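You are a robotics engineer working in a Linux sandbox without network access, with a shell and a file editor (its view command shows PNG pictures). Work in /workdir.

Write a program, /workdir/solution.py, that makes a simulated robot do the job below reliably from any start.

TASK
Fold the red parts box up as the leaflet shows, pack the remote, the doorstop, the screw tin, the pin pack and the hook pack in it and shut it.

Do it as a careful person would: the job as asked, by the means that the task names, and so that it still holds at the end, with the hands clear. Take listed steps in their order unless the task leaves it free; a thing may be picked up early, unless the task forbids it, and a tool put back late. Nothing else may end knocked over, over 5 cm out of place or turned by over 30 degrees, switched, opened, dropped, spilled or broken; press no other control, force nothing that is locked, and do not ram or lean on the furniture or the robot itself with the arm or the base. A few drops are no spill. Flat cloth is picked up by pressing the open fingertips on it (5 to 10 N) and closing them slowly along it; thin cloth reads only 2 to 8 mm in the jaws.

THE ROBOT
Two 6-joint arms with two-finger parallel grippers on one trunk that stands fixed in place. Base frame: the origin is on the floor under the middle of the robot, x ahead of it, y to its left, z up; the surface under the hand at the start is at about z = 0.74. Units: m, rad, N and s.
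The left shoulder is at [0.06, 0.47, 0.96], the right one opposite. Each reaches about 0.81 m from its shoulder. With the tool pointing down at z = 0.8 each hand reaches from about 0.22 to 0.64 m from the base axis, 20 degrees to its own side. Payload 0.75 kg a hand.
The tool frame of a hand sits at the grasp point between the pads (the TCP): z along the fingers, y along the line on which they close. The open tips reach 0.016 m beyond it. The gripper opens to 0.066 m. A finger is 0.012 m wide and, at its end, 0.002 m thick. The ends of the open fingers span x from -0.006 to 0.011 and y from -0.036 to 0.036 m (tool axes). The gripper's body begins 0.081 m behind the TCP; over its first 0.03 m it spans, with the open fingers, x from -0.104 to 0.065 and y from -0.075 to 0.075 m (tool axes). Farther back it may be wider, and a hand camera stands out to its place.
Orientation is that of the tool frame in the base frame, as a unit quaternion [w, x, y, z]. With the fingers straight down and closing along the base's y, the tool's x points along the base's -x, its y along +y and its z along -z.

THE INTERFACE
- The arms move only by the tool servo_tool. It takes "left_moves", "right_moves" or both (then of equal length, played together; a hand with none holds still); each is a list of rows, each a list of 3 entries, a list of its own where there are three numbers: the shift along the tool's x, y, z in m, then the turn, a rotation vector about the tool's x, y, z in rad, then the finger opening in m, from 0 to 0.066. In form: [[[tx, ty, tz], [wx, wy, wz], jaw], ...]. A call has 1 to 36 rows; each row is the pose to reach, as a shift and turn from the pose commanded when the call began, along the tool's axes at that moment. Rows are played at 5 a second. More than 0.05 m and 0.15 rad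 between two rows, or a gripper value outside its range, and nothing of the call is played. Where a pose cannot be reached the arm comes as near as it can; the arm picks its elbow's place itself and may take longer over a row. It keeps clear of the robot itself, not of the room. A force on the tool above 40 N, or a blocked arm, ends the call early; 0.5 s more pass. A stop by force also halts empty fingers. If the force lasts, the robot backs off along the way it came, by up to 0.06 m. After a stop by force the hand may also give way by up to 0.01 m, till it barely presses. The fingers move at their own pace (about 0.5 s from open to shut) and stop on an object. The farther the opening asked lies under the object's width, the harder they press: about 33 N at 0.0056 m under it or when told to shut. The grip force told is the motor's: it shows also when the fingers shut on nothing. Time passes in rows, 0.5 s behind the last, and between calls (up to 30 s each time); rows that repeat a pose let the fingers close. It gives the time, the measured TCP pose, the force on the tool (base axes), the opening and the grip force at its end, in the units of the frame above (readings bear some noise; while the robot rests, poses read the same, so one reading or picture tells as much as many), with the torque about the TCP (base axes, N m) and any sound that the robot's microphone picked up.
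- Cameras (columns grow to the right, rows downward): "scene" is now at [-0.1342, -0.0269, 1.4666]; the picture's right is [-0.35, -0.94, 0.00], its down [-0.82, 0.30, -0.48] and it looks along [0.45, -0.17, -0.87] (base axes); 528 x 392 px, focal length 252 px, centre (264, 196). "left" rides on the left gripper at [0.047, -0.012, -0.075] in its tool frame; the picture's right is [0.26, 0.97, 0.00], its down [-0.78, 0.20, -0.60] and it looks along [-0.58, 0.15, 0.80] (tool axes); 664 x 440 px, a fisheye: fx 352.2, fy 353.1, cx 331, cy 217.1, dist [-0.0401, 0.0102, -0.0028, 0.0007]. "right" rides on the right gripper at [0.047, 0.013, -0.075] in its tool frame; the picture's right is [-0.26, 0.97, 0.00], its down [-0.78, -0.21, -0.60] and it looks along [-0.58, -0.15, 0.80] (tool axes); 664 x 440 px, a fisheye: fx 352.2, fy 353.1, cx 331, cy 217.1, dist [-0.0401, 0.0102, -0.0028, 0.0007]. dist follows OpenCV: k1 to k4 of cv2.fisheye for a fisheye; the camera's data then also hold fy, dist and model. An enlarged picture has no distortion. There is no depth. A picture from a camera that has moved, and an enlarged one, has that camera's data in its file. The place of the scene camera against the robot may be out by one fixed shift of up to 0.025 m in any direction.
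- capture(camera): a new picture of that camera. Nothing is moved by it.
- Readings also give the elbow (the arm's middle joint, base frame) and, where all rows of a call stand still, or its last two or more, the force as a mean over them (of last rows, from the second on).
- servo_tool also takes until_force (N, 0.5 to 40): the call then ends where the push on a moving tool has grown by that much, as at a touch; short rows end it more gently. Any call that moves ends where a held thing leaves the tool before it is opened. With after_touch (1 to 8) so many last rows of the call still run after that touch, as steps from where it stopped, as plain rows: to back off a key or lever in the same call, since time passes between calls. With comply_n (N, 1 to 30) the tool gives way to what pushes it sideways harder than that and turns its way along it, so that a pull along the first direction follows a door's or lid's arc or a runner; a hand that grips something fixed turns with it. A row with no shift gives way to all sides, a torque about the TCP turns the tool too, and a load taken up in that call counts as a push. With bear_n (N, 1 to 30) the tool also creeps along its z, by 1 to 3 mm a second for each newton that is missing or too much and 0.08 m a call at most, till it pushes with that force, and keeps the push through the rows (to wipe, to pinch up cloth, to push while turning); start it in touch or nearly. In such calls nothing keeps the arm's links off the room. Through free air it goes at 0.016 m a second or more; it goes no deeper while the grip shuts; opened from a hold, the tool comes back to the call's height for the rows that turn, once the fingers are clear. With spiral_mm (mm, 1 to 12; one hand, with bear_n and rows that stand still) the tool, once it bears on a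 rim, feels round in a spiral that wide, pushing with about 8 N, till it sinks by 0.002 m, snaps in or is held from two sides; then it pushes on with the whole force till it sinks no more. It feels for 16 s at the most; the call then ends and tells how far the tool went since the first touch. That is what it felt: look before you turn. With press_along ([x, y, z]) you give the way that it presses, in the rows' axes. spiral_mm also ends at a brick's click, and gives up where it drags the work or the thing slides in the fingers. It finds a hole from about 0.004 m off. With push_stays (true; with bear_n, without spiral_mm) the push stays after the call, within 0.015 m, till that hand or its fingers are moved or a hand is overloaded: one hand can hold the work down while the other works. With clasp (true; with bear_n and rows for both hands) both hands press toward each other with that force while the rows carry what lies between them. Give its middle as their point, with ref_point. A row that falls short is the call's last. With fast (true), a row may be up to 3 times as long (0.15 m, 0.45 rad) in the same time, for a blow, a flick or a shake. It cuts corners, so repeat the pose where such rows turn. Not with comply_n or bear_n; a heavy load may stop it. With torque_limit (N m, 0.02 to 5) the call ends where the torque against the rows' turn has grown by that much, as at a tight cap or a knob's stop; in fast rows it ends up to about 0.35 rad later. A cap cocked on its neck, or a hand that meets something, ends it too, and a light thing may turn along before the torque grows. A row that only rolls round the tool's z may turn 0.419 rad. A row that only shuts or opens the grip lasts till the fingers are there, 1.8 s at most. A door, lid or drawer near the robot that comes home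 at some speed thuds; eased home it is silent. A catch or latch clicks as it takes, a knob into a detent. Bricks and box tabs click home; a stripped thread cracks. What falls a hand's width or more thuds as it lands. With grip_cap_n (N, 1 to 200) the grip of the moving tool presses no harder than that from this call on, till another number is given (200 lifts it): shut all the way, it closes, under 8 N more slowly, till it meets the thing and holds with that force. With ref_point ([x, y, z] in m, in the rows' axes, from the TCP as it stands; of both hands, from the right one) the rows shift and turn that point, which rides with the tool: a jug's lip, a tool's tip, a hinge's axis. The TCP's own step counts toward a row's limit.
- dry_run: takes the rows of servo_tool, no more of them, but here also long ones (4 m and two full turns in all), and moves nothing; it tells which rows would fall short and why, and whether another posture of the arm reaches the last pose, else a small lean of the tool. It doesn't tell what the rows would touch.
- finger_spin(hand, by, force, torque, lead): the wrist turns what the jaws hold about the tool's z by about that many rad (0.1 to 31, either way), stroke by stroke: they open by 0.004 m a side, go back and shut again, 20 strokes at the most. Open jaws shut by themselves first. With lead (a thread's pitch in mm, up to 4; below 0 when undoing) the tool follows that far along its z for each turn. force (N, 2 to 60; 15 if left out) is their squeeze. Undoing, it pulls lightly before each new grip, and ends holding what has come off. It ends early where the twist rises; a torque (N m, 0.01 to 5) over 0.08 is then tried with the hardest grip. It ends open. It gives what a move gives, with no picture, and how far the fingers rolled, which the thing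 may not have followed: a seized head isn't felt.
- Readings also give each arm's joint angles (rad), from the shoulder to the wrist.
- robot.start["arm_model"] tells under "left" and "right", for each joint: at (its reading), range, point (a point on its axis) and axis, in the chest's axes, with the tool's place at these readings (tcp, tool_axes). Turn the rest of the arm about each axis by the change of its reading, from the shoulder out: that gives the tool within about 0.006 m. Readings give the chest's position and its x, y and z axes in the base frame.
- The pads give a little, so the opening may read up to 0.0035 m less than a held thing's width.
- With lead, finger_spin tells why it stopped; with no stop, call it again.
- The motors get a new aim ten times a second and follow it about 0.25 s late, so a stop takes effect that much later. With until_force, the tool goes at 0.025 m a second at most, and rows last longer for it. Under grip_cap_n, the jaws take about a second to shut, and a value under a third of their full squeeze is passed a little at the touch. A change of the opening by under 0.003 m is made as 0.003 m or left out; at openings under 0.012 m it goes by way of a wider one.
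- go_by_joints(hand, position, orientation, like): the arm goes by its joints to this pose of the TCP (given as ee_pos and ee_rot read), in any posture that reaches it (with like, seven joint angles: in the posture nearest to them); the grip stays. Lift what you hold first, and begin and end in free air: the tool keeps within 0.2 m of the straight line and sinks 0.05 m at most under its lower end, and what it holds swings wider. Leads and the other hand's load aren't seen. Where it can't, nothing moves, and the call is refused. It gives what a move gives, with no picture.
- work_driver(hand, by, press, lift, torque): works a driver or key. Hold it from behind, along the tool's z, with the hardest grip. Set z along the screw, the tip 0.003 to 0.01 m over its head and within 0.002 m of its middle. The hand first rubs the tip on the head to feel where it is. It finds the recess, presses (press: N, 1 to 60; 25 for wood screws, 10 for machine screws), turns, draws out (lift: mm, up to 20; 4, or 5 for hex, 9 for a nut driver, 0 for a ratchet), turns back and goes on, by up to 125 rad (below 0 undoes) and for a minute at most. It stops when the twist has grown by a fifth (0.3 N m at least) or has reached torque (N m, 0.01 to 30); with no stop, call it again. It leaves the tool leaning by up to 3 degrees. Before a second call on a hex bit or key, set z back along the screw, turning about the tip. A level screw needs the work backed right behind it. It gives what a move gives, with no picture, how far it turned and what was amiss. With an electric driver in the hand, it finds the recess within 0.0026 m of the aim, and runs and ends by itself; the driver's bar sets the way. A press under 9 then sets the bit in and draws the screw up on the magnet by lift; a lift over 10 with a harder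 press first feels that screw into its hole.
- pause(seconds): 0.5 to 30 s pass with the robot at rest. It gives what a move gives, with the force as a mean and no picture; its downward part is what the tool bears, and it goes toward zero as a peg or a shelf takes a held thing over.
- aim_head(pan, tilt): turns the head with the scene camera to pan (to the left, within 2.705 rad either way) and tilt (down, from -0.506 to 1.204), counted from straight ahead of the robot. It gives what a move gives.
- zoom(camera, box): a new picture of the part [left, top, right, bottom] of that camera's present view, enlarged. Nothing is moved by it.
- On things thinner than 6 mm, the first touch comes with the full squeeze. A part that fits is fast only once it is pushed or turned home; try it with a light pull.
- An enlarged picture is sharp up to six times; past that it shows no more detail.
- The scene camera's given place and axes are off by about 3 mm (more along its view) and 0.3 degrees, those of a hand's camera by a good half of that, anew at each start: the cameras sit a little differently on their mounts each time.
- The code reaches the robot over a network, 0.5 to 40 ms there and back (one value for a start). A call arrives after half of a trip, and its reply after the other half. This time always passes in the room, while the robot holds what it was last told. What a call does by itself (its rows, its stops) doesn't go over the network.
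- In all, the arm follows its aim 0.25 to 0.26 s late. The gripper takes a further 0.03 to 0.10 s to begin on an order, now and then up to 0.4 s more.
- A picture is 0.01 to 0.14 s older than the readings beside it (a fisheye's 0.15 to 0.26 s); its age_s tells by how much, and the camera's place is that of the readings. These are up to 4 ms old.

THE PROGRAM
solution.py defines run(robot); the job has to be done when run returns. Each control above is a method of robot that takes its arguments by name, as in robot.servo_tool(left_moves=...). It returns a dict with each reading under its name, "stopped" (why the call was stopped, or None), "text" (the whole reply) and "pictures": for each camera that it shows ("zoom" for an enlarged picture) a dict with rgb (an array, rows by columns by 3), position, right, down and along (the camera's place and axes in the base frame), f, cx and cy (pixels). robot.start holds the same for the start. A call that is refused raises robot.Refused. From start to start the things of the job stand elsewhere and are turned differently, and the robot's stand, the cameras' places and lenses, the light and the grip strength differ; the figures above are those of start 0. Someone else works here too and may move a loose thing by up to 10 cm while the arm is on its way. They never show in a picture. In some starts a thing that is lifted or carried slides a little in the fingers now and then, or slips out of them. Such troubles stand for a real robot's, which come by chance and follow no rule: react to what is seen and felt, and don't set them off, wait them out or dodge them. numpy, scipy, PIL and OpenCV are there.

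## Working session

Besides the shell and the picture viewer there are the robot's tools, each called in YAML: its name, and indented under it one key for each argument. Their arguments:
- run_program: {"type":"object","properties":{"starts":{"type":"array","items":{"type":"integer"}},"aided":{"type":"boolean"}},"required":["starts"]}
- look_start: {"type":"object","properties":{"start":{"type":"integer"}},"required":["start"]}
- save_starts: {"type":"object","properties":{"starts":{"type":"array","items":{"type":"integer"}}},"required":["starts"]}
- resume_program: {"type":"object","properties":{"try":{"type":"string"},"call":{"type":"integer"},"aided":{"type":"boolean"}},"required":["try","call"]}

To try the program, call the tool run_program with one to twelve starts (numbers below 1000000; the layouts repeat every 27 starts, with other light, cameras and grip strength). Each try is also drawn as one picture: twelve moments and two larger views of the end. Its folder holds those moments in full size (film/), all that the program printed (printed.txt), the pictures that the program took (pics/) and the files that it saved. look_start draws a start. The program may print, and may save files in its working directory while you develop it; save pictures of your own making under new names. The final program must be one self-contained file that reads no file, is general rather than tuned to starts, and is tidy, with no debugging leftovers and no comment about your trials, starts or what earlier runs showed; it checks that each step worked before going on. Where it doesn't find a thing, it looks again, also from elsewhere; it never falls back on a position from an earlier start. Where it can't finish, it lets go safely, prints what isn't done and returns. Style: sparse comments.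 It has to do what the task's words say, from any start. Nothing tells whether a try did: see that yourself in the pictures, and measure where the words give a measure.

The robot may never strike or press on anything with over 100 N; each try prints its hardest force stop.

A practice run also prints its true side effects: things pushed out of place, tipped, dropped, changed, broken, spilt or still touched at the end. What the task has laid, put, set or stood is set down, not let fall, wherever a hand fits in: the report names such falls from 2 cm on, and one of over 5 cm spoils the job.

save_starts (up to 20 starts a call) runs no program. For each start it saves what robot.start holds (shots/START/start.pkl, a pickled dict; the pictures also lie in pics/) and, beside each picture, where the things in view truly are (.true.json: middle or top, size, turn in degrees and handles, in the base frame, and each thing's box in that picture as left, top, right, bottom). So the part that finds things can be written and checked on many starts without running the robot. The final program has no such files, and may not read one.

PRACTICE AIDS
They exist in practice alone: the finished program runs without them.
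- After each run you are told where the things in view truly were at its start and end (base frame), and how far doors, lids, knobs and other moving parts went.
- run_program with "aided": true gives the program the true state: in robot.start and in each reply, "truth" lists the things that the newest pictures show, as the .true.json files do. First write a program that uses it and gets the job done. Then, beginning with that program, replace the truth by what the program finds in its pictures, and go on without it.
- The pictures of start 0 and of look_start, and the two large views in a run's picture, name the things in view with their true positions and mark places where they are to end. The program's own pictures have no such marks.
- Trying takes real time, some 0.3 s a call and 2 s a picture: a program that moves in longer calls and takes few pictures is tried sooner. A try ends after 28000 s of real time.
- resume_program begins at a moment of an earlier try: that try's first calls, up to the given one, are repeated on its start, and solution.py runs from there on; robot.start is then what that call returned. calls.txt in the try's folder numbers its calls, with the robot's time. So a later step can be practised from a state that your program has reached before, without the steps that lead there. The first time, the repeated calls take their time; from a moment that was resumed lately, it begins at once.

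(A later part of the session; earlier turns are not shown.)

```bash
cd /workdir; cat src/10_geom.py src/20_arm.py
```

```text
import contextlib
import itertools
import re

import cv2
import numpy as np
from scipy import ndimage
from scipy.spatial.transform import Rotation

TABLE = 0.74
OPEN = 0.066
TIP = 0.016
GAP = 0.002
PAD_SLOPE = np.tan(np.radians(5.5))
EX, EY, EZ = np.eye(3)
inv = np.linalg.inv
norm = np.linalg.norm


class Failed(Exception):
    pass


class Stopped(Failed):
    pass


def skew(a):
    return np.array([[0, -a[2], a[1]], [a[2], 0, -a[0]], [-a[1], a[0], 0]])


def rotvec(v):
    a = norm(v)
    if a < 1e-12:
        return np.eye(3)
    k = skew(np.asarray(v) / a)
    return np.eye(3) + np.sin(a) * k + (1 - np.cos(a)) * k @ k


def logrot(R):
    return Rotation.from_matrix(R).as_rotvec()


def turn(axis, degrees):
    return rotvec(np.asarray(axis, float) * np.radians(degrees))


def pose(p=(0, 0, 0), R=np.eye(3)):
    M = np.eye(4)
    M[:3, :3] = R
    M[:3, 3] = p
    return M


def about(point, axis, degrees):
    R = turn(axis, degrees)
    return pose(point - R @ point, R)


def apply(M, X):
    return np.asarray(X) @ M[:3, :3].T + M[:3, 3]


def unit(v):
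    return np.asarray(v, float) / norm(v)


def axes(z, y):
    z = unit(z)
    y = unit(y - z * np.dot(y, z))
    return np.c_[np.cross(y, z), y, z]


def flat_pose(x, y, yaw):
    return pose([x, y, TABLE], rotvec([0, 0, yaw]))


def yaw_of(M):
    return np.arctan2(M[1, 0], M[0, 0])


def cosd(a):
    return np.cos(np.radians(a))


def sind(a):
    return np.sin(np.radians(a))


def wrap(a, period=2 * np.pi):
    return (a + period / 2) % period - period / 2


def fit(off, x, soft, steps=4):
    """Gauss-Newton on off(x) = (residuals, prior terms); residuals beyond soft count less."""
    x = np.array(x, float)
    for _ in range(steps):
        r, prior = off(x)
        both = np.r_[r, prior]
        J = np.array([np.concatenate(off(x + d)) - both for d in np.eye(len(x)) * 1e-5]).T / 1e-5
        weight = np.r_[1 / (1 + (r / soft) ** 2), np.ones(len(prior))]
        information = J.T @ (J * weight[:, None])
        x -= np.linalg.solve(information + 1e-6 * np.eye(len(x)), J.T @ (weight * both))
    return x, off(x)[0], information


DOWN = axes(-EZ, EY)


class View:
    """A picture with its camera."""

    def __init__(self, pic):
        self.rgb = pic['rgb']
        U, _, V = np.linalg.svd(np.c_[pic['right'], pic['down'], pic['along']])
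        self.M = pose(pic['position'], U @ V)
        self.f = np.array([pic['f'], pic.get('fy', pic['f'])])
        self.c = np.array([pic['cx'], pic['cy']])
        self.k = pic['dist'] if pic.get('model') == 'fisheye' else None
        f = self.rgb.astype(np.float32)
        self.lum = f.mean(2)
        self.red = cv2.GaussianBlur(f[..., 0] - (f[..., 1] + f[..., 2]) / 2, (0, 0), 0.7)
        f = cv2.GaussianBlur(f, (0, 0), 0.6)
        self.tint = (f[..., 0] - f[..., 1]) / (f[..., 0] + f[..., 1] + 15)
        dark = (self.tint < 0.2) & (f[..., 0] < 0.55 * np.percentile(f[..., 0], 75))
        self.dark = ndimage.maximum_filter(ndimage.minimum_filter(dark, 5), 11).astype(np.float32)

    def bend(self, t):
        k, t2 = self.k, t * t
        return t * (1 + t2 * (k[0] + t2 * (k[1] + t2 * (k[2] + t2 * k[3]))))

    def project(self, X, M=None):
        M = self.M if M is None else M
        d = (X - M[:3, 3]) @ M[:3, :3]
        if self.k is None:
            s = 1 / np.maximum(d[..., 2], 1e-3)
        else:
            r = np.maximum(np.hypot(d[..., 0], d[..., 1]), 1e-9)
            s = self.bend(np.minimum(np.arctan2(r, d[..., 2]), 1.6)) / r
        return d[..., :2] * s[..., None] * self.f + self.c

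    def rays(self, uv):
        m = (np.asarray(uv, float) - self.c) / self.f
        r = np.maximum(norm(m, axis=-1, keepdims=True), 1e-9)
        t = np.arctan(r) if self.k is None else r
        for _ in range(0 if self.k is None else 6):
            t = t + r - self.bend(t)
        return np.concatenate([m / r * np.sin(t), np.cos(t)], -1) @ self.M[:3, :3].T

    def on_plane(self, uv, z):
        d = self.rays(uv)
        return self.M[:3, 3] + d * (z - self.M[2, 3]) / d[..., 2:]

    def holds(self, uv, margin=0):
        h, w = self.lum.shape
        return (uv[..., 0] > margin) & (uv[..., 0] < w - margin) & (uv[..., 1] > margin) & (uv[..., 1] < h - margin)

    def warp(self, X):
        uv = self.project(X).astype(np.float32)
        return cv2.remap(self.rgb, uv[..., 0] - 0.5, uv[..., 1] - 0.5, cv2.INTER_LINEAR), self.holds(uv, 1)


def sample(image, uv):
    return ndimage.map_coordinates(image, [uv[..., 1] - 0.5, uv[..., 0] - 0.5], order=1, mode='nearest')


JOINTS = [0, 1, 3, 4, 5, 6]
STRAIGHT, WRIST_STRAIGHT = 0.3, 0.15
BODY_FRONT = 0.232
STIFFNESS = np.array([50, 265, 227, 60, 70, 20])
NO_PUSH = np.zeros(6)
# Joint offsets, tool shift and turn, base shift and turn, sag under gravity.
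ERROR_SPREAD = np.array([.02, .015, .015, .04, .04, .03] + [.003] * 3 + [.015] * 3 + [.01] * 3 + [.006] * 3
                        + [.03, .03, .12, .12])


def finger_outline():
    """Points on the outline of the open fingers, with the way along it and the way out."""
    rows = []
    for side in (-1, 1):
        for back in np.arange(0.002, 0.023, 0.002):
            y = side * (0.0325 + back * PAD_SLOPE)
            rows.append([[-0.0005 - 0.35 * back, y, TIP - back], [0.35, -side * PAD_SLOPE, 1], -EX])
            rows.append([[0.009 + 0.32 * back, y, TIP - back], [-0.32, -side * PAD_SLOPE, 1], EX])
        rows += [[[x, side * 0.0326, 0.015], EX, EZ] for x in np.arange(0, 0.007, 0.001)]
    return np.array(rows).transpose(1, 0, 2)


def across_edge(view, M, X, along, out):
    """Pixels of edge points and their outward normals in the picture."""
    uv = view.project(X, M)
    d = view.project(X + 1e-3 * along, M) - uv
    n = np.c_[d[:, 1], -d[:, 0]] / (norm(d, axis=1)[:, None] + 1e-9)
    return uv, n * np.sign(((view.project(X + 1e-3 * out, M) - uv) * n).sum(1))[:, None]


def mount_error(view):
    """How far a hand's camera sits from its given place, from the open fingers in its picture."""
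    X, along, out = finger_outline()
    lum, shift = cv2.GaussianBlur(view.lum, (0, 0), 0.7), np.zeros(3)
    for reach in (16, 10, 6, 4, 3):
        uv, n = across_edge(view, pose(shift) @ view.mount, X, along, out)
        s = np.arange(-reach - 1, reach + 1.1, 0.25)
        line = sample(lum, uv[:, None] + s[None, :, None] * n[:, None])
        rise = line[:, 8:] - line[:, :-8]
        contrast = rise / (line[:, :-8] + 30)
        rise[abs(np.arange(rise.shape[1]) - contrast.argmax(1)[:, None]) > 6] = 0
        found, good = uv + s[rise.argmax(1) + 4, None] * n, contrast.max(1) > 0.25
        shift, left, _ = fit(lambda x: (((view.project(X, pose(x) @ view.mount) - found) * n).sum(1)[good], x / 0.001),
                             shift, reach / 5, 2)
    return shift if (abs(left) < 0.8).sum() > 0.7 * len(X) else None


class Arm:
    """Kinematics of one arm, with the errors of its readings and the lag of its soft joints."""

    def __init__(self, name, start):
        m = start['arm_model'][name]
        chest = np.array(start['chest position'])
        self.name = name
        self.at = np.array(m['at'])[JOINTS]
        self.points = np.array(m['point'])[JOINTS] + chest
        self.axes = np.array([unit(m['axis'][j]) for j in JOINTS])
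        self.limits = np.array(m['range'])[JOINTS]
        self.cross = [(skew(a), skew(a) @ skew(a)) for a in self.axes]
        U, _, V = np.linalg.svd(np.array(m['tool_axes']).T)
        self.home = pose(np.array(m['tcp']) + chest, U @ V)
        self.error = np.zeros(len(ERROR_SPREAD))
        self.lag = np.array([[0, .0022], [.045, .012], [.026, .008], [.03, .003], [.035, .003], [0, .003]])
        self.lag_notes = []
        self.mount_errors = []
        self.slide = np.zeros(6)
        self.trim = np.zeros(6)
        self.read(start)
        self.jaw = min(max(self.width, 0), OPEN)
        self.restart()

    def read(self, reply):
        self.q = np.array(reply[self.name + '_joint angles'])[JOINTS]
        w, x, y, z = reply[self.name + '_ee_rot']
        self.reading = pose(reply[self.name + '_ee_pos'], Rotation.from_quat([x, y, z, w]).as_matrix())
        M, J, _, _ = self.chain(self.q)
        off = np.r_[self.reading[:3, 3] - M[:3, 3], 0.1 * logrot(self.reading[:3, :3] @ M[:3, :3].T)]
        J[3:] *= 0.1
        self.q = self.q + np.linalg.solve(J.T @ J + 0.03 * np.eye(6), J.T @ off)
        self.width = reply[self.name + '_grip_width']
        self.squeeze = reply[self.name + '_finger_force']
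        self.force = np.array(reply[self.name + '_ft_force'])
        self.torque = np.array(reply[self.name + '_wrist_torque'])

    def restart(self):
        self.command = self.aim(self.q, np.zeros(6))
        self.q_goal = self.q.copy()
        self.goal = self.where()
        self.push = NO_PUSH

    def chain(self, q):
        R, p = np.eye(3), np.zeros(3)
        A, P = np.empty((6, 3)), np.empty((6, 3))
        for j, d in enumerate(q - self.at):
            A[j], P[j] = R @ self.axes[j], R @ self.points[j] + p
            R = R @ (np.eye(3) + np.sin(d) * self.cross[j][0] + (1 - np.cos(d)) * self.cross[j][1])
            p = P[j] - R @ self.points[j]
        M = pose(p, R) @ self.home
        return M, np.r_[np.cross(A, M[:3, 3] - P).T, A.T], A, P

    def levers(self, q):
        M, _, A, P = self.chain(q)
        d = M[:3, 3] - 0.12 * M[:3, 2] - P
        d[1] = 0.7 * d[1] + 0.6 * (P[2] - P[1])
        return (A[:, 1] * d[:, 0] - A[:, 0] * d[:, 1]) * [0, 1, 1, 1, 1, 0]

    def true_pose(self, q, error=None, levers=None):
        e = self.error if error is None else error
        levers = self.levers(q) if levers is None else levers
        M = self.chain(q + e[:6] + np.r_[0, e[18:], 0] * levers)[0] @ pose(e[6:9], rotvec(e[9:12]))
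        R = rotvec(e[15:18])
        return pose(e[12:15] + self.points[1] - R @ self.points[1], R) @ M

    def where(self):
        return self.true_pose(self.q)

    def camera(self, view):
        return pose(np.median(self.mount_errors or [np.zeros(3)], axis=0)) @ view.mount

    def solve(self, M, q):
        """Joint readings at which the tool truly is at M, and by how much that falls short."""
        for _ in range(40):
            F = self.true_pose(q)
            off = np.r_[M[:3, 3] - F[:3, 3], 0.3 * logrot(M[:3, :3] @ F[:3, :3].T)]
            miss = norm(off)
            if miss < 5e-5:
                break
            J = self.chain(q + self.error[:6])[1]
            J[3:] *= 0.3
            step = np.linalg.solve(J.T @ J + (1e-6 + 0.02 * miss ** 2) * np.eye(6), J.T @ off)
            q = np.clip(q + step * min(1, 0.4 / abs(step).max()), self.limits[:, 0], self.limits[:, 1])
        return q, miss

    def posture(self, way):
        """Joints in which to begin a way of poses, and its ease: below zero where it cannot be followed."""
        d = way[0][:3, 3] - self.points[0]
        q = np.array([np.arctan2(d[1], d[0]) * self.axes[0, 2], 0.6, 1.5, 0, 1, 0])
        R = self.chain(q)[0][:3, :3].T @ way[0][:3, :3]
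        q[5] = np.arctan2(R[1, 0] - R[0, 1], R[0, 0] + R[1, 1]) * np.sign(self.axes[5] @ self.home[:3, 2])
        first, ease = None, 1
        for M in way[:1] + [M for A, B in zip(way, way[1:]) for M in between(A, B, 0.04, 0.2)]:
            q, miss = self.solve(M, q)
            first = q if first is None else first
            room = np.minimum(q - self.limits[:, 0], self.limits[:, 1] - q).min()
            tips = apply(self.chain(q)[0], [[0, y, TIP] for y in (-OPEN / 2, OPEN / 2)])
            if tips[:, 2].min() < TABLE + 0.03:
                room = min(room, 20 * (tips[:, 0].min() - BODY_FRONT))
            ease = min(ease, room, q[2] - STRAIGHT, abs(q[4]) - WRIST_STRAIGHT) if miss < 0.001 else min(ease, -0.1 - miss)
            if ease < -0.1:
                break
        return first, ease

    def aim(self, q, slide, push=NO_PUSH):
        """The command that brings the joints to q while the tool pushes with a force and a torque."""
        bent = self.chain(q)[1].T @ push / STIFFNESS
        return self.chain(q - self.lag[:, 0] * self.levers(q) + self.lag[:, 1] * slide + self.trim + bent)[0]

    def note_lag(self):
        """Refit gravity sag and friction from where a free move came to rest."""
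        X = np.c_[self.levers(self.q_goal), -self.slide]
        self.lag_notes.append((X, self.q - self.q_goal - self.trim + (X * self.lag).sum(1), self.lag.copy()))
        X, y, lags = map(np.array, zip(*self.lag_notes))
        weight = 0.004 / np.array([0.015, 0.003])
        for j in range(6):
            A = np.r_[X[:, j], np.diag(weight)]
            self.lag[j] = np.linalg.lstsq(A, np.r_[y[:, j], weight * lags[0, j]], rcond=None)[0]


def between(A, B, step, twist, least=1):
    d = logrot(A[:3, :3].T @ B[:3, :3])
    n = max(1, int(np.ceil(max(norm(B[:3, 3] - A[:3, 3]) / step, norm(d) / twist, least) - 1e-6)))
    return [pose(A[:3, 3] + (B[:3, 3] - A[:3, 3]) * k / n, A[:3, :3] @ rotvec(d * k / n)) for k in range(1, n + 1)]


class Rig:
    """The robot, moved in true poses."""

    def __init__(self, robot):
        self.robot = robot
        self.left, self.right = self.arms = [Arm(name, robot.start) for name in ('left', 'right')]
        self.scene_shift = np.eye(4)
        self.clicks = 0

    def ask(self, call, **arguments):
        try:
            reply = getattr(self.robot, call)(**arguments)
        except self.robot.Refused as why:
            raise Stopped(str(why))
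        self.reply, self.clock = reply, reply['clock']  # dbg
        self.clicks += str(reply.get('heard')).count('click')
        for arm in self.arms:
            arm.read(reply)
        return reply

    def travel(self, arm, M, q):
        """Free move by the joints to M, in the posture nearest to q."""
        q, miss = arm.solve(M, q)
        if miss > 0.002:
            raise Stopped('a pose is out of reach')
        arm.slide, arm.trim = np.clip((q - arm.q) / 0.02, -1, 1), np.zeros(6)
        aim = arm.aim(q, arm.slide)
        x, y, z, w = Rotation.from_matrix(aim[:3, :3]).as_quat()
        why = self.ask('go_by_joints', hand=arm.name, position=aim[:3, 3].tolist(), orientation=[w, x, y, z],
                       like=np.insert(q, 2, 0).tolist())['stopped']
        arm.command, arm.goal, arm.q_goal, arm.push = aim, M, q, NO_PUSH
        if why:
            arm.restart()
            raise Stopped(why)

    def plan(self, arm, way, step, twist):
        rows, A, jaw, q, slide, push = [], arm.goal, arm.jaw, arm.q_goal, arm.slide, arm.push
        for item in way:
            B, to_jaw, to_push = (*item, NO_PUSH)[:3] if isinstance(item, tuple) else (item, jaw, NO_PUSH)
            line = between(A, B, step, twist, norm(to_push[:3] - push[:3]) / 7)
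            for k, M in enumerate(line):
                q_next, miss = arm.solve(M, q)
                if miss > 0.004:
                    raise Stopped('a pose is out of reach')
                slide = np.clip(slide * 0.985 + (q_next - q) / 0.003, -1, 1)
                q, t = q_next, (k + 1) / len(line)
                now = push + (to_push - push) * t
                rows.append((arm.aim(q, slide, now), np.clip(jaw + (to_jaw - jaw) * t, 0, OPEN), M, q, slide, now))
            A, jaw, push = B, to_jaw, to_push
        return rows

    def play(self, plans, **options):
        moves = {}
        for arm, rows in plans.items():
            steps = [inv(arm.command) @ row[0] for row in rows]
            moves[arm.name + '_moves'] = [[S[:3, 3].tolist(), logrot(S[:3, :3]).tolist(), float(row[1])] for S, row in zip(steps, rows)]
        why = self.ask('servo_tool', **moves, **options)['stopped']
        for arm, rows in plans.items():
            arm.command, arm.jaw, arm.goal, arm.q_goal, arm.slide, arm.push = rows[-1]
        return why

    def move(self, arm, way, step=0.015, twist=0.08, carrying=False, **options):
        """Lead the tool through poses or (pose, opening, push) tuples."""
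        rows = self.plan(arm, way, step, twist)
        while rows:
            part, rows = rows[:36], rows[36:]
            why = self.play({arm: part}, **options)
            if why and (carrying or 'left the tool' not in why):
                arm.restart()
                raise Stopped(why)
            if why:
                done = int(re.search(r'row (\d+)', why).group(1))
                arm.command, row = arm.aim(arm.q, np.zeros(6)), part[done - 1]
                rows = [(M, *row[1:]) for M in between(arm.command, row[0], 0.015, 0.08)] + part[done:] + rows

    def move_both(self, left_way, right_way):
        """Lead both tools through ways of equal length, one row a step."""
        why = self.play({arm: self.plan(arm, way, 1, 1) for arm, way in zip(self.arms, (left_way, right_way))})
        if why:
            for arm in self.arms:
                arm.restart()
            raise Stopped(why)

    def pause(self, seconds):
        self.ask('pause', seconds=seconds)

    def settle(self, arm, within=0.001, tries=3):
        """In free air: trim the aim until the tool rests at its goal."""
        for _ in range(tries):
            if norm(apply(arm.where(), EZ * TIP) - apply(arm.goal, EZ * TIP)) < within:
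                return
            off = arm.q_goal - arm.q
            arm.trim = np.clip(arm.trim + 0.8 * off, -0.02, 0.02)
            arm.slide = np.clip(arm.slide + off / 0.003, -1, 1)
            self.move(arm, [arm.goal])

    def hand_view(self, arm):
        view = View(self.robot.capture(camera=arm.name)['pictures'][arm.name])
        view.arm, view.q = arm, arm.q.copy()
        view.mount = inv(arm.chain(arm.q)[0]) @ view.M
        if arm.width > OPEN - 0.0005 and len(arm.mount_errors) < 9:
            arm.mount_errors += [e for e in [mount_error(view)] if e is not None]
        view.M = arm.where() @ arm.camera(view)
        return view

    def aim_head(self, X):
        d = X - self.robot.start['pictures']['scene']['position']
        self.ask('aim_head', pan=float(np.arctan2(d[1], d[0])), tilt=float(np.arctan2(-d[2], norm(d[:2]))))
        return self.scene_view()

    def scene_view(self):
        self.wide = View(self.robot.capture(camera='scene')['pictures']['scene'])
        self.wide.M = self.scene_shift @ self.wide.M
        self.wide.given = inv(self.scene_shift) @ self.wide.M
        return self.wide

    def zoom(self, X, margin=4):
        """Enlarged scene picture that holds the points X."""
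        uv = self.wide.project(np.asarray(X), self.scene_shift @ self.wide.given)
        h, w = self.wide.lum.shape
        half = min(max(np.max(np.ptp(uv, axis=0) / [w, h]) / 2 + margin / w, 1 / 12), 0.5) * np.array([w, h])
        middle = np.clip((uv.min(0) + uv.max(0)) / 2, half, [w, h] - half)
        reply = self.robot.zoom(camera='scene', box=[int(round(v)) for v in (*(middle - half), *(middle + half))])
        self.last = reply  # dbg
        view = View(reply['pictures']['zoom'])
        view.arm, view.given = None, view.M
        view.M = self.scene_shift @ view.M
        return view
```

```bash
cd /workdir; cat src/30_blank.py src/35_survey.py src/40_box.py src/42_track.py
```

```text
# The blank's frame: origin under the middle of its floor, y toward the front wall, z up.
CARD = 0.003
SIDE, FRONT, WALL = 0.1015, 0.0915, 0.0532
EAR_HINGE, EAR_END, RIM, INNER, INNER_END = 0.0882, 0.1485, 0.1446, 0.1515, 0.2027
WING, WING_END, FLAP, FLAP_END = 0.0963, 0.1421, 0.318, 0.3633
HALF_OUTLINE = [(0.038, INNER_END), (0.039, 0.2057), (0.072, 0.2057), (0.073, INNER_END), (0.096, INNER_END),
                (0.099, 0.147), (0.1025, RIM), (0.105, 0.1483), (0.1425, 0.1483), (0.1527, 0.129), (0.1527, 0.089),
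                (0.1547, 0.089), (0.1547, -0.089), (0.1527, -0.089), (0.1527, -0.129), (0.1427, -0.1486),
                (0.105, -0.1486), (0.0975, -RIM), (0.0965, -0.151), (0.1052, -0.1544), (0.1153, -0.1604),
                (0.1253, -0.1713), (0.1341, -0.185), (WING_END, -0.201), (WING_END, -0.2944), (0.0975, -0.312),
                (0.0975, -0.319), (0.0924, -0.319), (0.0804, -FLAP_END)]
OUTLINE = np.array(HALF_OUTLINE + [(-x, y) for x, y in HALF_OUTLINE[::-1]])


def edge_points(corners, step=0.004):
    """Points along a clockwise polygon, with their outward normals."""
    points, normals = [], []
    for a, b in zip(corners, np.roll(corners, -1, 0)):
        length = norm(b - a)
        if length > 0.012:
            d = (b - a) / length
            for t in np.linspace(0.003, length - 0.003, int(length / step)):
                points.append([*(a + d * t), CARD])
                normals.append([-d[1], d[0], 0])
    return np.array(points), np.array(normals)


EDGE, EDGE_OUT = edge_points(OUTLINE)


def find_edges(view, M, X, out, reach):
    """Where the card's edge shows near the points X, for a camera at M: indices, pixels, normals."""
    uv, n = across_edge(view, M, X, np.cross(out, EZ), out)
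    s = np.arange(-reach - 1, reach + 1.1, 0.5)
    red = sample(view.red, uv[:, None] + s[None, :, None] * n[:, None])
    drop = red[:, :-4] - red[:, 4:]
    k, i = drop[:, 1:-1].argmax(1) + 1, np.arange(len(uv))
    a, b, c = drop[i, k - 1], drop[i, k], drop[i, k + 1]
    found = uv + (s[k + 2] + np.clip(0.25 * (a - c) / np.minimum(a - 2 * b + c, -1e-6), -0.5, 0.5))[:, None] * n
    inside = sample(view.red, found - 4 * n)
    good = ((b > 0.3 * inside) & (inside > 30) & view.holds(found, 8) & ((X - M[:3, 3]) @ M[:3, 2] > 0.02)
            & (sample(view.lum, found + 6 * n) > 0.6 * sample(view.lum, found - 4 * n)))
    return i[good], found[good], n[good]


def fit_camera(view, B):
    """The camera's pose in the frame of the flat blank, which is near B, and the fit's information."""
    M = inv(B) @ view.M
    for reach in (40, 28, 18, 10, 6, 4):
        i, found, n = find_edges(view, M, EDGE, EDGE_OUT, reach)
        if len(i) < 50:
            return None

        def off(x):
            uv = view.project(EDGE[i], M @ pose(x[:3], rotvec(x[3:])))
            return ((uv - found) * n).sum(1), np.r_[x[:3] * 20, x[3:] * 2] * reach
        x, left, information = fit(off, np.zeros(6), max(reach / 6, 0.5))
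        M = M @ pose(x[:3], rotvec(x[3:]))
    close = abs(left) < 1
    return (M, information) if close.mean() > 0.7 and close.sum() > 50 else None


def is_red(rgb):
    r, g, b = np.moveaxis(rgb.astype(np.float32), -1, 0)
    return (r > 1.55 * g + 4) & (r > 1.5 * b + 4) & (g - b < 0.2 * (r - b) + 4)


def table_grid(cell, z=TABLE, x=(0.05, 0.9), y=(-0.85, 0.6)):
    xs, ys = np.meshgrid(np.arange(*x, cell), np.arange(*y, cell), indexing='ij')
    return np.stack([xs, ys, np.full(xs.shape, z)], -1)


def search_blank(view):
    """Best match of the flat blank's outline with the red on the table, and the share of it that is red."""
    cell, half = 0.005, 80
    grid = table_grid(cell)
    rgb, seen = view.warp(grid)
    red = is_red(rgb) & seen
    hidden = ~seen | (rgb.max(-1) < 0.5 * np.median(rgb[red][:, 0]) if red.any() else False)
    score = np.where(red, 1, np.where(hidden, 0, -1)).astype(np.float32)
    best = (-1,)
    for yaw in np.radians(np.arange(0, 360, 2)):
        shape = np.zeros((2 * half + 1,) * 2, np.uint8)
        corners = OUTLINE @ rotvec([0, 0, yaw])[:2, :2].T / cell + half
        cv2.fillPoly(shape, [np.round(corners[:, ::-1] * 8).astype(np.int32)], 1, shift=3)
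        match = cv2.filter2D(score, -1, shape.astype(np.float32), borderType=cv2.BORDER_CONSTANT) / shape.sum()
        i, j = np.unravel_index(match.argmax(), match.shape)
        best = max(best, (match[i, j], *grid[i, j, :2], wrap(yaw)))
    return flat_pose(*best[1:]), best[0]


def twist_between(A, B):
    D = inv(A) @ B
    return np.r_[D[:3, 3], logrot(D[:3, :3])]


def calibrate(rig, sightings, B):
    """Fit the arms' errors and the blank's pose to the camera poses seen from the flat blank."""
    n = len(ERROR_SPREAD)
    floor = np.diag([0.0005] * 3 + [0.002] * 3) ** 2
    notes = [(rig.arms.index(v.arm), v, v.arm.levers(v.q), M, np.linalg.cholesky(inv(inv(H + np.eye(6)) + floor)).T)
             for v, M, H in sightings]

    def off(x):
        blank = flat_pose(*x[-3:])
        parts = [W @ twist_between(blank @ M, v.arm.true_pose(v.q, x[k * n:k * n + n], levers) @ v.arm.camera(v))
                 for k, v, levers, M, W in notes]
        return np.concatenate(parts), x[:2 * n] / np.tile(ERROR_SPREAD, 2)
    x = np.r_[rig.left.error, rig.right.error, B[:2, 3], yaw_of(B)]
    x, left, _ = fit(off, fit(off, x, 30, 2)[0], 3, 2)
    for k, arm in enumerate(rig.arms):
        arm.error = x[k * n:k * n + n]
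        arm.goal = arm.true_pose(arm.q_goal)
    return flat_pose(*x[-3:]), left.reshape(-1, 6)


PARKED = {'left': (0.22, 0.42, 1.08), 'right': (0.3, -0.62, 1.08)}


def leaning(arm, p, tilt, spin=0, side=0):
    """The hand at p, tilted away from its shoulder; without spin its camera looks the same way."""
    out = unit((p - arm.points[0]) * [1, 1, 0])
    across = np.cross(EZ, out)
    return turn(out, side) @ turn(across, -tilt) @ turn(EZ, spin) @ axes(-EZ, across)


def park(rig, arm):
    M = pose(PARKED[arm.name], DOWN)
    if norm(arm.goal - M) > 0.01:
        rig.travel(arm, M, arm.posture([M])[0])


def viewpoints(arm, B):
    """Varied poses from which a hand's camera sees the flat blank."""
    if arm.name == 'right':
        places = [(-.08, -.08, .24, 0, -40, 0), (-.02, -.16, .18, -15, 50, 0), (0, 0, .17, 0, 135, 0),
                  (0, -.03, .18, -15, 70, -20), (-.03, -.25, .16, -20, 10, 15), (-.06, 0, .16, 10, -35, 25),
                  (0, .02, .16, 15, -115, 15), (0, -.1, .15, 25, -85, -10), (-.05, -.1, .18, -15, -40, -20)]
    else:
        places = [(-.05, .2, .17, 0, 0, 0), (-.07, .09, .14, 40, 90, 0), (.05, .16, .15, 35, -90, 0),
                  (-.02, .1, .17, 30, 150, 0), (.08, .38, .2, 15, -35, 0), (-.1, .33, .17, -10, 25, 0),
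                  (0, .25, .19, 10, 0, 25), (0, .22, .18, 10, -45, -20)]
    for x, y, height, tilt, spin, side in places:
        p = apply(B, [x, y, height])
        p[0] = np.clip(p[0], 0.28, 0.46)
        out = (p - arm.points[0]) * [1, 1, 0]
        p -= unit(out) * max(norm(out) - 0.55 - 0.2 * sind(tilt), 0)
        yield pose(p, leaning(arm, p, tilt, spin, side))


def survey(rig):
    """Find the flat blank and, by looking at it, calibrate both arms and the scene camera."""
    for arm in rig.arms:
        park(rig, arm)
    B, _ = search_blank(rig.aim_head(np.array([0.42, -0.12, TABLE])))
    whole, sightings = rig.zoom(apply(B, EDGE), 10), []
    for arm in rig.arms[::-1]:
        for M in viewpoints(arm, B):
            q, ease = arm.posture([M])
            if ease < 0:
                print('skip', arm.name, ease)  # dbg
                continue
            rig.travel(arm, M, q)
            arm.note_lag()
            rig.move(arm, [arm.goal])
            view = rig.hand_view(arm)
            found = fit_camera(view, B)
            if found:
                sightings.append((view, *found))
        B, left = calibrate(rig, sightings, B)
        print('B', B[:2, 3], np.degrees(yaw_of(B)), len(sightings), np.round(left.std(0), 1), np.round(arm.error * 1000))  # dbg
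        park(rig, arm)
    rig.scene_shift = B @ fit_camera(whole, B)[0] @ inv(whole.given)
    return Box(B)


def mirrored(points):
    return points + [(-x, y) for x, y in points[::-1]]


def panel_table():
    """name: parent, a point of its crease, the way from there to its free edge, its corners; all as it lies flat."""
    table = {
        'floor': (None, (0, 0), (0, 1), mirrored([(SIDE, FRONT), (SIDE, -FRONT)])),
        'front': ('floor', (0, FRONT), (0, 1), mirrored([(0.1025, RIM), (0.1025, FRONT)])),
        'top': ('front', (0, RIM), (0, 1), mirrored([(0.099, INNER), (0.099, RIM)])),
        'inner': ('top', (0, INNER), (0, 1), mirrored(HALF_OUTLINE[:5] + [(0.099, INNER)])),
        'back': ('floor', (0, -FRONT), (0, -1), mirrored([(0.1025, -FRONT), (0.1025, -RIM)])),
        'lid': ('back', (0, -RIM), (0, -1), mirrored([(0.0975, -RIM), (0.0975, -FLAP)])),
        'flap': ('lid', (0, -FLAP), (0, -1), mirrored([(0.0924, -FLAP), (0.0804, -FLAP_END)]))}
    ear = [(0.105, EAR_HINGE), (0.105, EAR_END), (0.1425, EAR_END), (0.1527, 0.129), (0.1527, EAR_HINGE)]
    side = [(SIDE, 0.089), (SIDE + WALL, 0.089), (SIDE + WALL, -0.089), (SIDE, -0.089)]
    wing = HALF_OUTLINE[18:26]
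    for name, s in (('near', -1), ('far', 1)):
        table[name] = ('floor', (s * SIDE, 0), (s, 0), [(s * x, y) for x, y in side][::s])
        table[name + ' wing'] = ('lid', (s * WING, -0.248), (s, 0), [(s * x, y) for x, y in wing][::s])
        for end, e in (('front', 1), ('back', -1)):
            table[f'{name} {end} ear'] = (name, (s * 0.128, e * EAR_HINGE), (0, e),
                                          [(s * x, e * y) for x, y in ear][::s * e])
    return {name: (parent, np.array([*at, CARD / 2]), np.array([*out, 0.]), np.array(corners))
            for name, (parent, at, out, corners) in table.items()}


PANELS = panel_table()


class Box:
    """Pose of the floor and angles of the creases, in degrees."""

    def __init__(self, B):
        self.B = B
        self.angle = dict.fromkeys(PANELS, 0.)
        self.fixed = set()

    def but(self, B, angles):
        other = Box(B)
        other.angle, other.fixed = {**self.angle, **angles}, self.fixed
        return other

    def frames(self):
        frames = {None: self.B}
        for name, (parent, at, out, _) in PANELS.items():
            frames[name] = frames[parent] @ about(at, np.cross(out, EZ), self.angle[name])
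        return frames

    def crease(self, name):
        """Frame on a crease: x along it, y toward the unfolded panel, z off the parent's inner face."""
        parent, at, out, _ = PANELS[name]
        return self.frames()[parent] @ pose(at, np.c_[np.cross(out, EZ), out, EZ])


NAMES = list(PANELS)
CHART_CORNER = np.array([-0.2, -0.4])


def chart_panels():
    """Which panel lies at each square millimetre of the flat blank."""
    chart = np.full((400, 650), 255, np.uint8)
    for k, name in enumerate(NAMES):
        corners = (PANELS[name][3] - CHART_CORNER)[:, ::-1] * 8000 - 4
        cv2.fillPoly(chart, [np.round(corners).astype(np.int32)], k, shift=3)
    return chart


CHART = chart_panels()


def panel_at(xy):
    i = np.clip(np.nan_to_num((xy - CHART_CORNER) * 1000), 0, np.array(CHART.shape) - 1).astype(int)
    return CHART[i[..., 0], i[..., 1]]


def panel_edges():
    """Points round every panel but the floor: place, way out, panel, and whether the edge is cut or a crease."""
    parts = []
    for k, name in list(enumerate(NAMES))[1:]:
        X, out = edge_points(PANELS[name][3])
        kin = [j for j, other in enumerate(NAMES) if other == PANELS[name][0] or PANELS[other][0] == name]
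        parts.append((X, out, np.full(len(X), k), ~np.isin(panel_at((X + 0.002 * out)[:, :2]), kin)))
    return map(np.concatenate, zip(*parts))


RIM_AT, RIM_OUT, RIM_PANEL, RIM_CUT = panel_edges()


def family(name):
    return [name] + [kin for child in NAMES if PANELS[child][0] == name for kin in family(child)]


def placed_edges(box, eye, i):
    """The edge points i on the faces that the eye sees: place, way along, way out."""
    frames = box.frames()
    F = np.array([frames[name] for name in NAMES])[RIM_PANEL[i]]
    X = (F[:, :3, :3] @ RIM_AT[i, :, None])[..., 0] + F[:, :3, 3]
    out, normal = (F[:, :3, :3] @ RIM_OUT[i, :, None])[..., 0], F[:, :3, 2]
    behind = ((eye - X) * normal).sum(1, keepdims=True) < 0
    return X - CARD * normal * behind, np.cross(out, normal), out


def card_along(box, eye, X):
    """For each panel, how far past the points X the rays from the eye meet it."""
    frames, reach = box.frames(), norm(X - eye, axis=1)
    past = np.full((len(NAMES), len(X)), np.inf)
    for k, name in enumerate(NAMES):
        back = inv(frames[name])
        e, d = apply(back, eye), (X - eye) @ back[:3, :3].T
        t = (CARD / 2 - e[2]) / (d[:, 2] + 1e-12)
        past[k] = np.where(panel_at(e[:2] + t[:, None] * d[:, :2]) == k, (t - 1) * reach, np.inf)
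    return past


def red_edges(box, eye, names):
    """The edge points of these panels at which the eye sees the red end."""
    i = np.flatnonzero(np.isin(RIM_PANEL, [NAMES.index(name) for name in names]))
    X, along, out = placed_edges(box, eye, i)
    ray = (X - eye) / norm(X - eye, axis=1, keepdims=True)
    aside = np.cross(along, ray)
    aside *= np.sign((aside * out).sum(1, keepdims=True)) / (norm(aside, axis=1, keepdims=True) + 1e-9)
    inner, outer = np.split(card_along(box, eye, np.r_[X - 0.004 * out, X + 0.004 * aside]), 2, axis=1)
    inner[RIM_PANEL[i], np.arange(len(i))] = np.inf
    shows_cut = RIM_CUT[i] & ((out * ray).sum(1) < -0.35) & (outer.min(0) > 0.008)
    return i[(inner.min(0) > 0) & (np.isinf(outer.min(0)) | shows_cut)]


def tint_drop(view, uv, n, reach):
    """How much the red falls off across edges, at steps of half a pixel along their normals."""
    s = np.arange(-reach - 1.5, reach + 1.6, 0.5)
    tint = sample(view.tint, uv[:, None] + s[None, :, None] * n[:, None])
    return s[3:-3], (tint[:, :-6] - tint[:, 6:]) * (tint[:, :-6] > 0.25)


def edge_support(view, box, names):
    """For each red edge point that should be in sight, how clearly it shows."""
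    eye = view.M[:3, 3]
    uv, n = across_edge(view, view.M, *placed_edges(box, eye, red_edges(box, eye, names)))
    support = np.clip(tint_drop(view, uv, n, 1)[1].max(1) / 0.2, 0, 1)
    return support[view.holds(uv, 4) & ((sample(view.dark, uv) < 0.5) | (support > 0.5))]


def moved(B, x):
    return flat_pose(*(B[:2, 3] + x[:2]), yaw_of(B) + x[2])


def search_box(view, box, names):
    """Move the box to where these panels' edges match the picture best."""
    eye = view.M[:3, 3]
    i = red_edges(box, eye, names)
    X, along, out = placed_edges(box, eye, i[::len(i) // 200 + 1])
    n, local, start = across_edge(view, view.M, X, along, out)[1], apply(inv(box.B), X), box.B[:2, 3]
    for span, step, twists in ((0.12, 0.01, np.arange(-30, 31, 3)), (0.015, 0.003, np.arange(-4, 4.1, 1))):
        blur = 0.6 * step * view.f[0] / norm(box.B[:3, 3] - eye)
        slopes = np.dstack(np.gradient(cv2.GaussianBlur(np.clip(view.tint, 0.2, 0.4), (0, 0), blur))[::-1])
        slopes = np.pad(slopes, ((1, 1), (1, 1), (0, 0)))
        shifts = np.mgrid[-span:span + 1e-6:step, -span:span + 1e-6:step, :1].reshape(3, -1).T
        scores = []
        for twist in np.radians(twists):
            uv = view.project(apply(moved(box.B, [0, 0, twist]), local) + shifts[:, None])
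            u, v = np.moveaxis(np.clip(uv + 1, 0, np.array(slopes.shape[1::-1]) - 1).astype(int), -1, 0)
            scores.append(-(slopes[v, u] * n).sum((1, 2)) * (1 - norm(box.B[:2, 3] + shifts[:, :2] - start, axis=1)))
        a, b = np.unravel_index(np.argmax(scores), np.shape(scores))
        box.B = moved(box.B, [*shifts[b, :2], np.radians(twists[a])])


def refine_box(view, box, names, free, reaches):
    """Fit the box's pose and the free creases' angles to the edges of these panels."""
    eye = view.M[:3, 3]
    for reach in reaches:
        i = red_edges(box, eye, names)
        uv, n = across_edge(view, view.M, *placed_edges(box, eye, i))
        s, drop = tint_drop(view, uv, n, reach)
        near = np.clip(drop, 0, None) ** 4 * (abs(s - s[(drop - 0.01 * abs(s)).argmax(1), None]) < 1.6)
        good = (drop.max(1) > 0.1) & view.holds(uv, 4)
        found = (uv + n * (near @ s / (near.sum(1) + 1e-12))[:, None])[good]

        def changed(x):
            return box.but(moved(box.B, x), {name: box.angle[name] + 100 * d for name, d in zip(free, x[3:])})

        def off(x):
            return ((view.project(placed_edges(changed(x), eye, i[good])[0]) - found) * n[good]).sum(1), np.r_[15 * x[:3], 60 * x[3:]]
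        best = changed(fit(off, np.zeros(3 + len(free)), 0.2 * reach + 0.3, 2)[0])
        box.B, box.angle = best.B, best.angle


def read_box(view, box, unknown):
    """Update the box from a picture; unknown gives the range of the creases that have been worked on.
    Returns the share of its edges that show where they should."""
    if box.angle['back'] + box.angle['lid'] > 75 or 'lid' in unknown:
        view.tint[ndimage.binary_fill_holes(view.tint > 0.3) & ndimage.binary_dilation(view.tint < 0.3, iterations=2)
                  & ndimage.binary_erosion(ndimage.binary_fill_holes(view.tint > 0.3), iterations=2)] = 0.5
    unsure = {kin for name in unknown for kin in family(name)}
    known = [name for name in NAMES if name not in unsure]
    free = [name for name in NAMES if abs(box.angle[name]) > 15 and name not in box.fixed]
    search_box(view, box, known)
    refine_box(view, box, known, [name for name in free if name in known], (5, 3))
    if unknown:
        ranges = [np.arange(least, most + 1., 6 if name == 'back' and 'lid' in unknown else 2) for name, (least, most) in unknown.items()]
        box.angle = max((box.but(box.B, dict(zip(unknown, angles))) for angles in itertools.product(*ranges)),
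                        key=lambda state: (edge_support(view, state, unsure) - 0.35).sum()).angle
    refine_box(view, box, NAMES, sorted({*free, *unknown}), (3, 2))
    box.angle.update({name: np.clip(box.angle[name], *limits) for name, limits in unknown.items()})
    support = edge_support(view, box, NAMES)
    return support.sum() / max(len(support), 150)


def locate(rig, box, unknown={}, held=()):
    """Look where the box is now, and how the creases in unknown stand; those in held have not changed."""
    for margin in (0.03, 0.14):
        states = [box.but(box.B, dict(zip(unknown, angles))) for angles in itertools.product(*(np.linspace(*r, 4) for r in unknown.values()))]
        X = np.concatenate([placed_edges(state, box.B[:3, 3], np.arange(0, len(RIM_AT), 9))[0] for state in states])
        view = rig.zoom(np.concatenate([X + step for step in ring(margin, 0, 4)]))
        found = box.but(box.B, {})
        found.fixed = box.fixed | set(held)
        note(rig, found, unknown)  # dbg
        share = read_box(view, found, unknown)
        print('   locate', round(share, 2), astr(found), '| T', tstr(rig.last))  # dbg
        if share > 0.7:
            box.B, box.angle = found.B, found.angle
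            return
    raise Stopped('the box is not to be seen')
```

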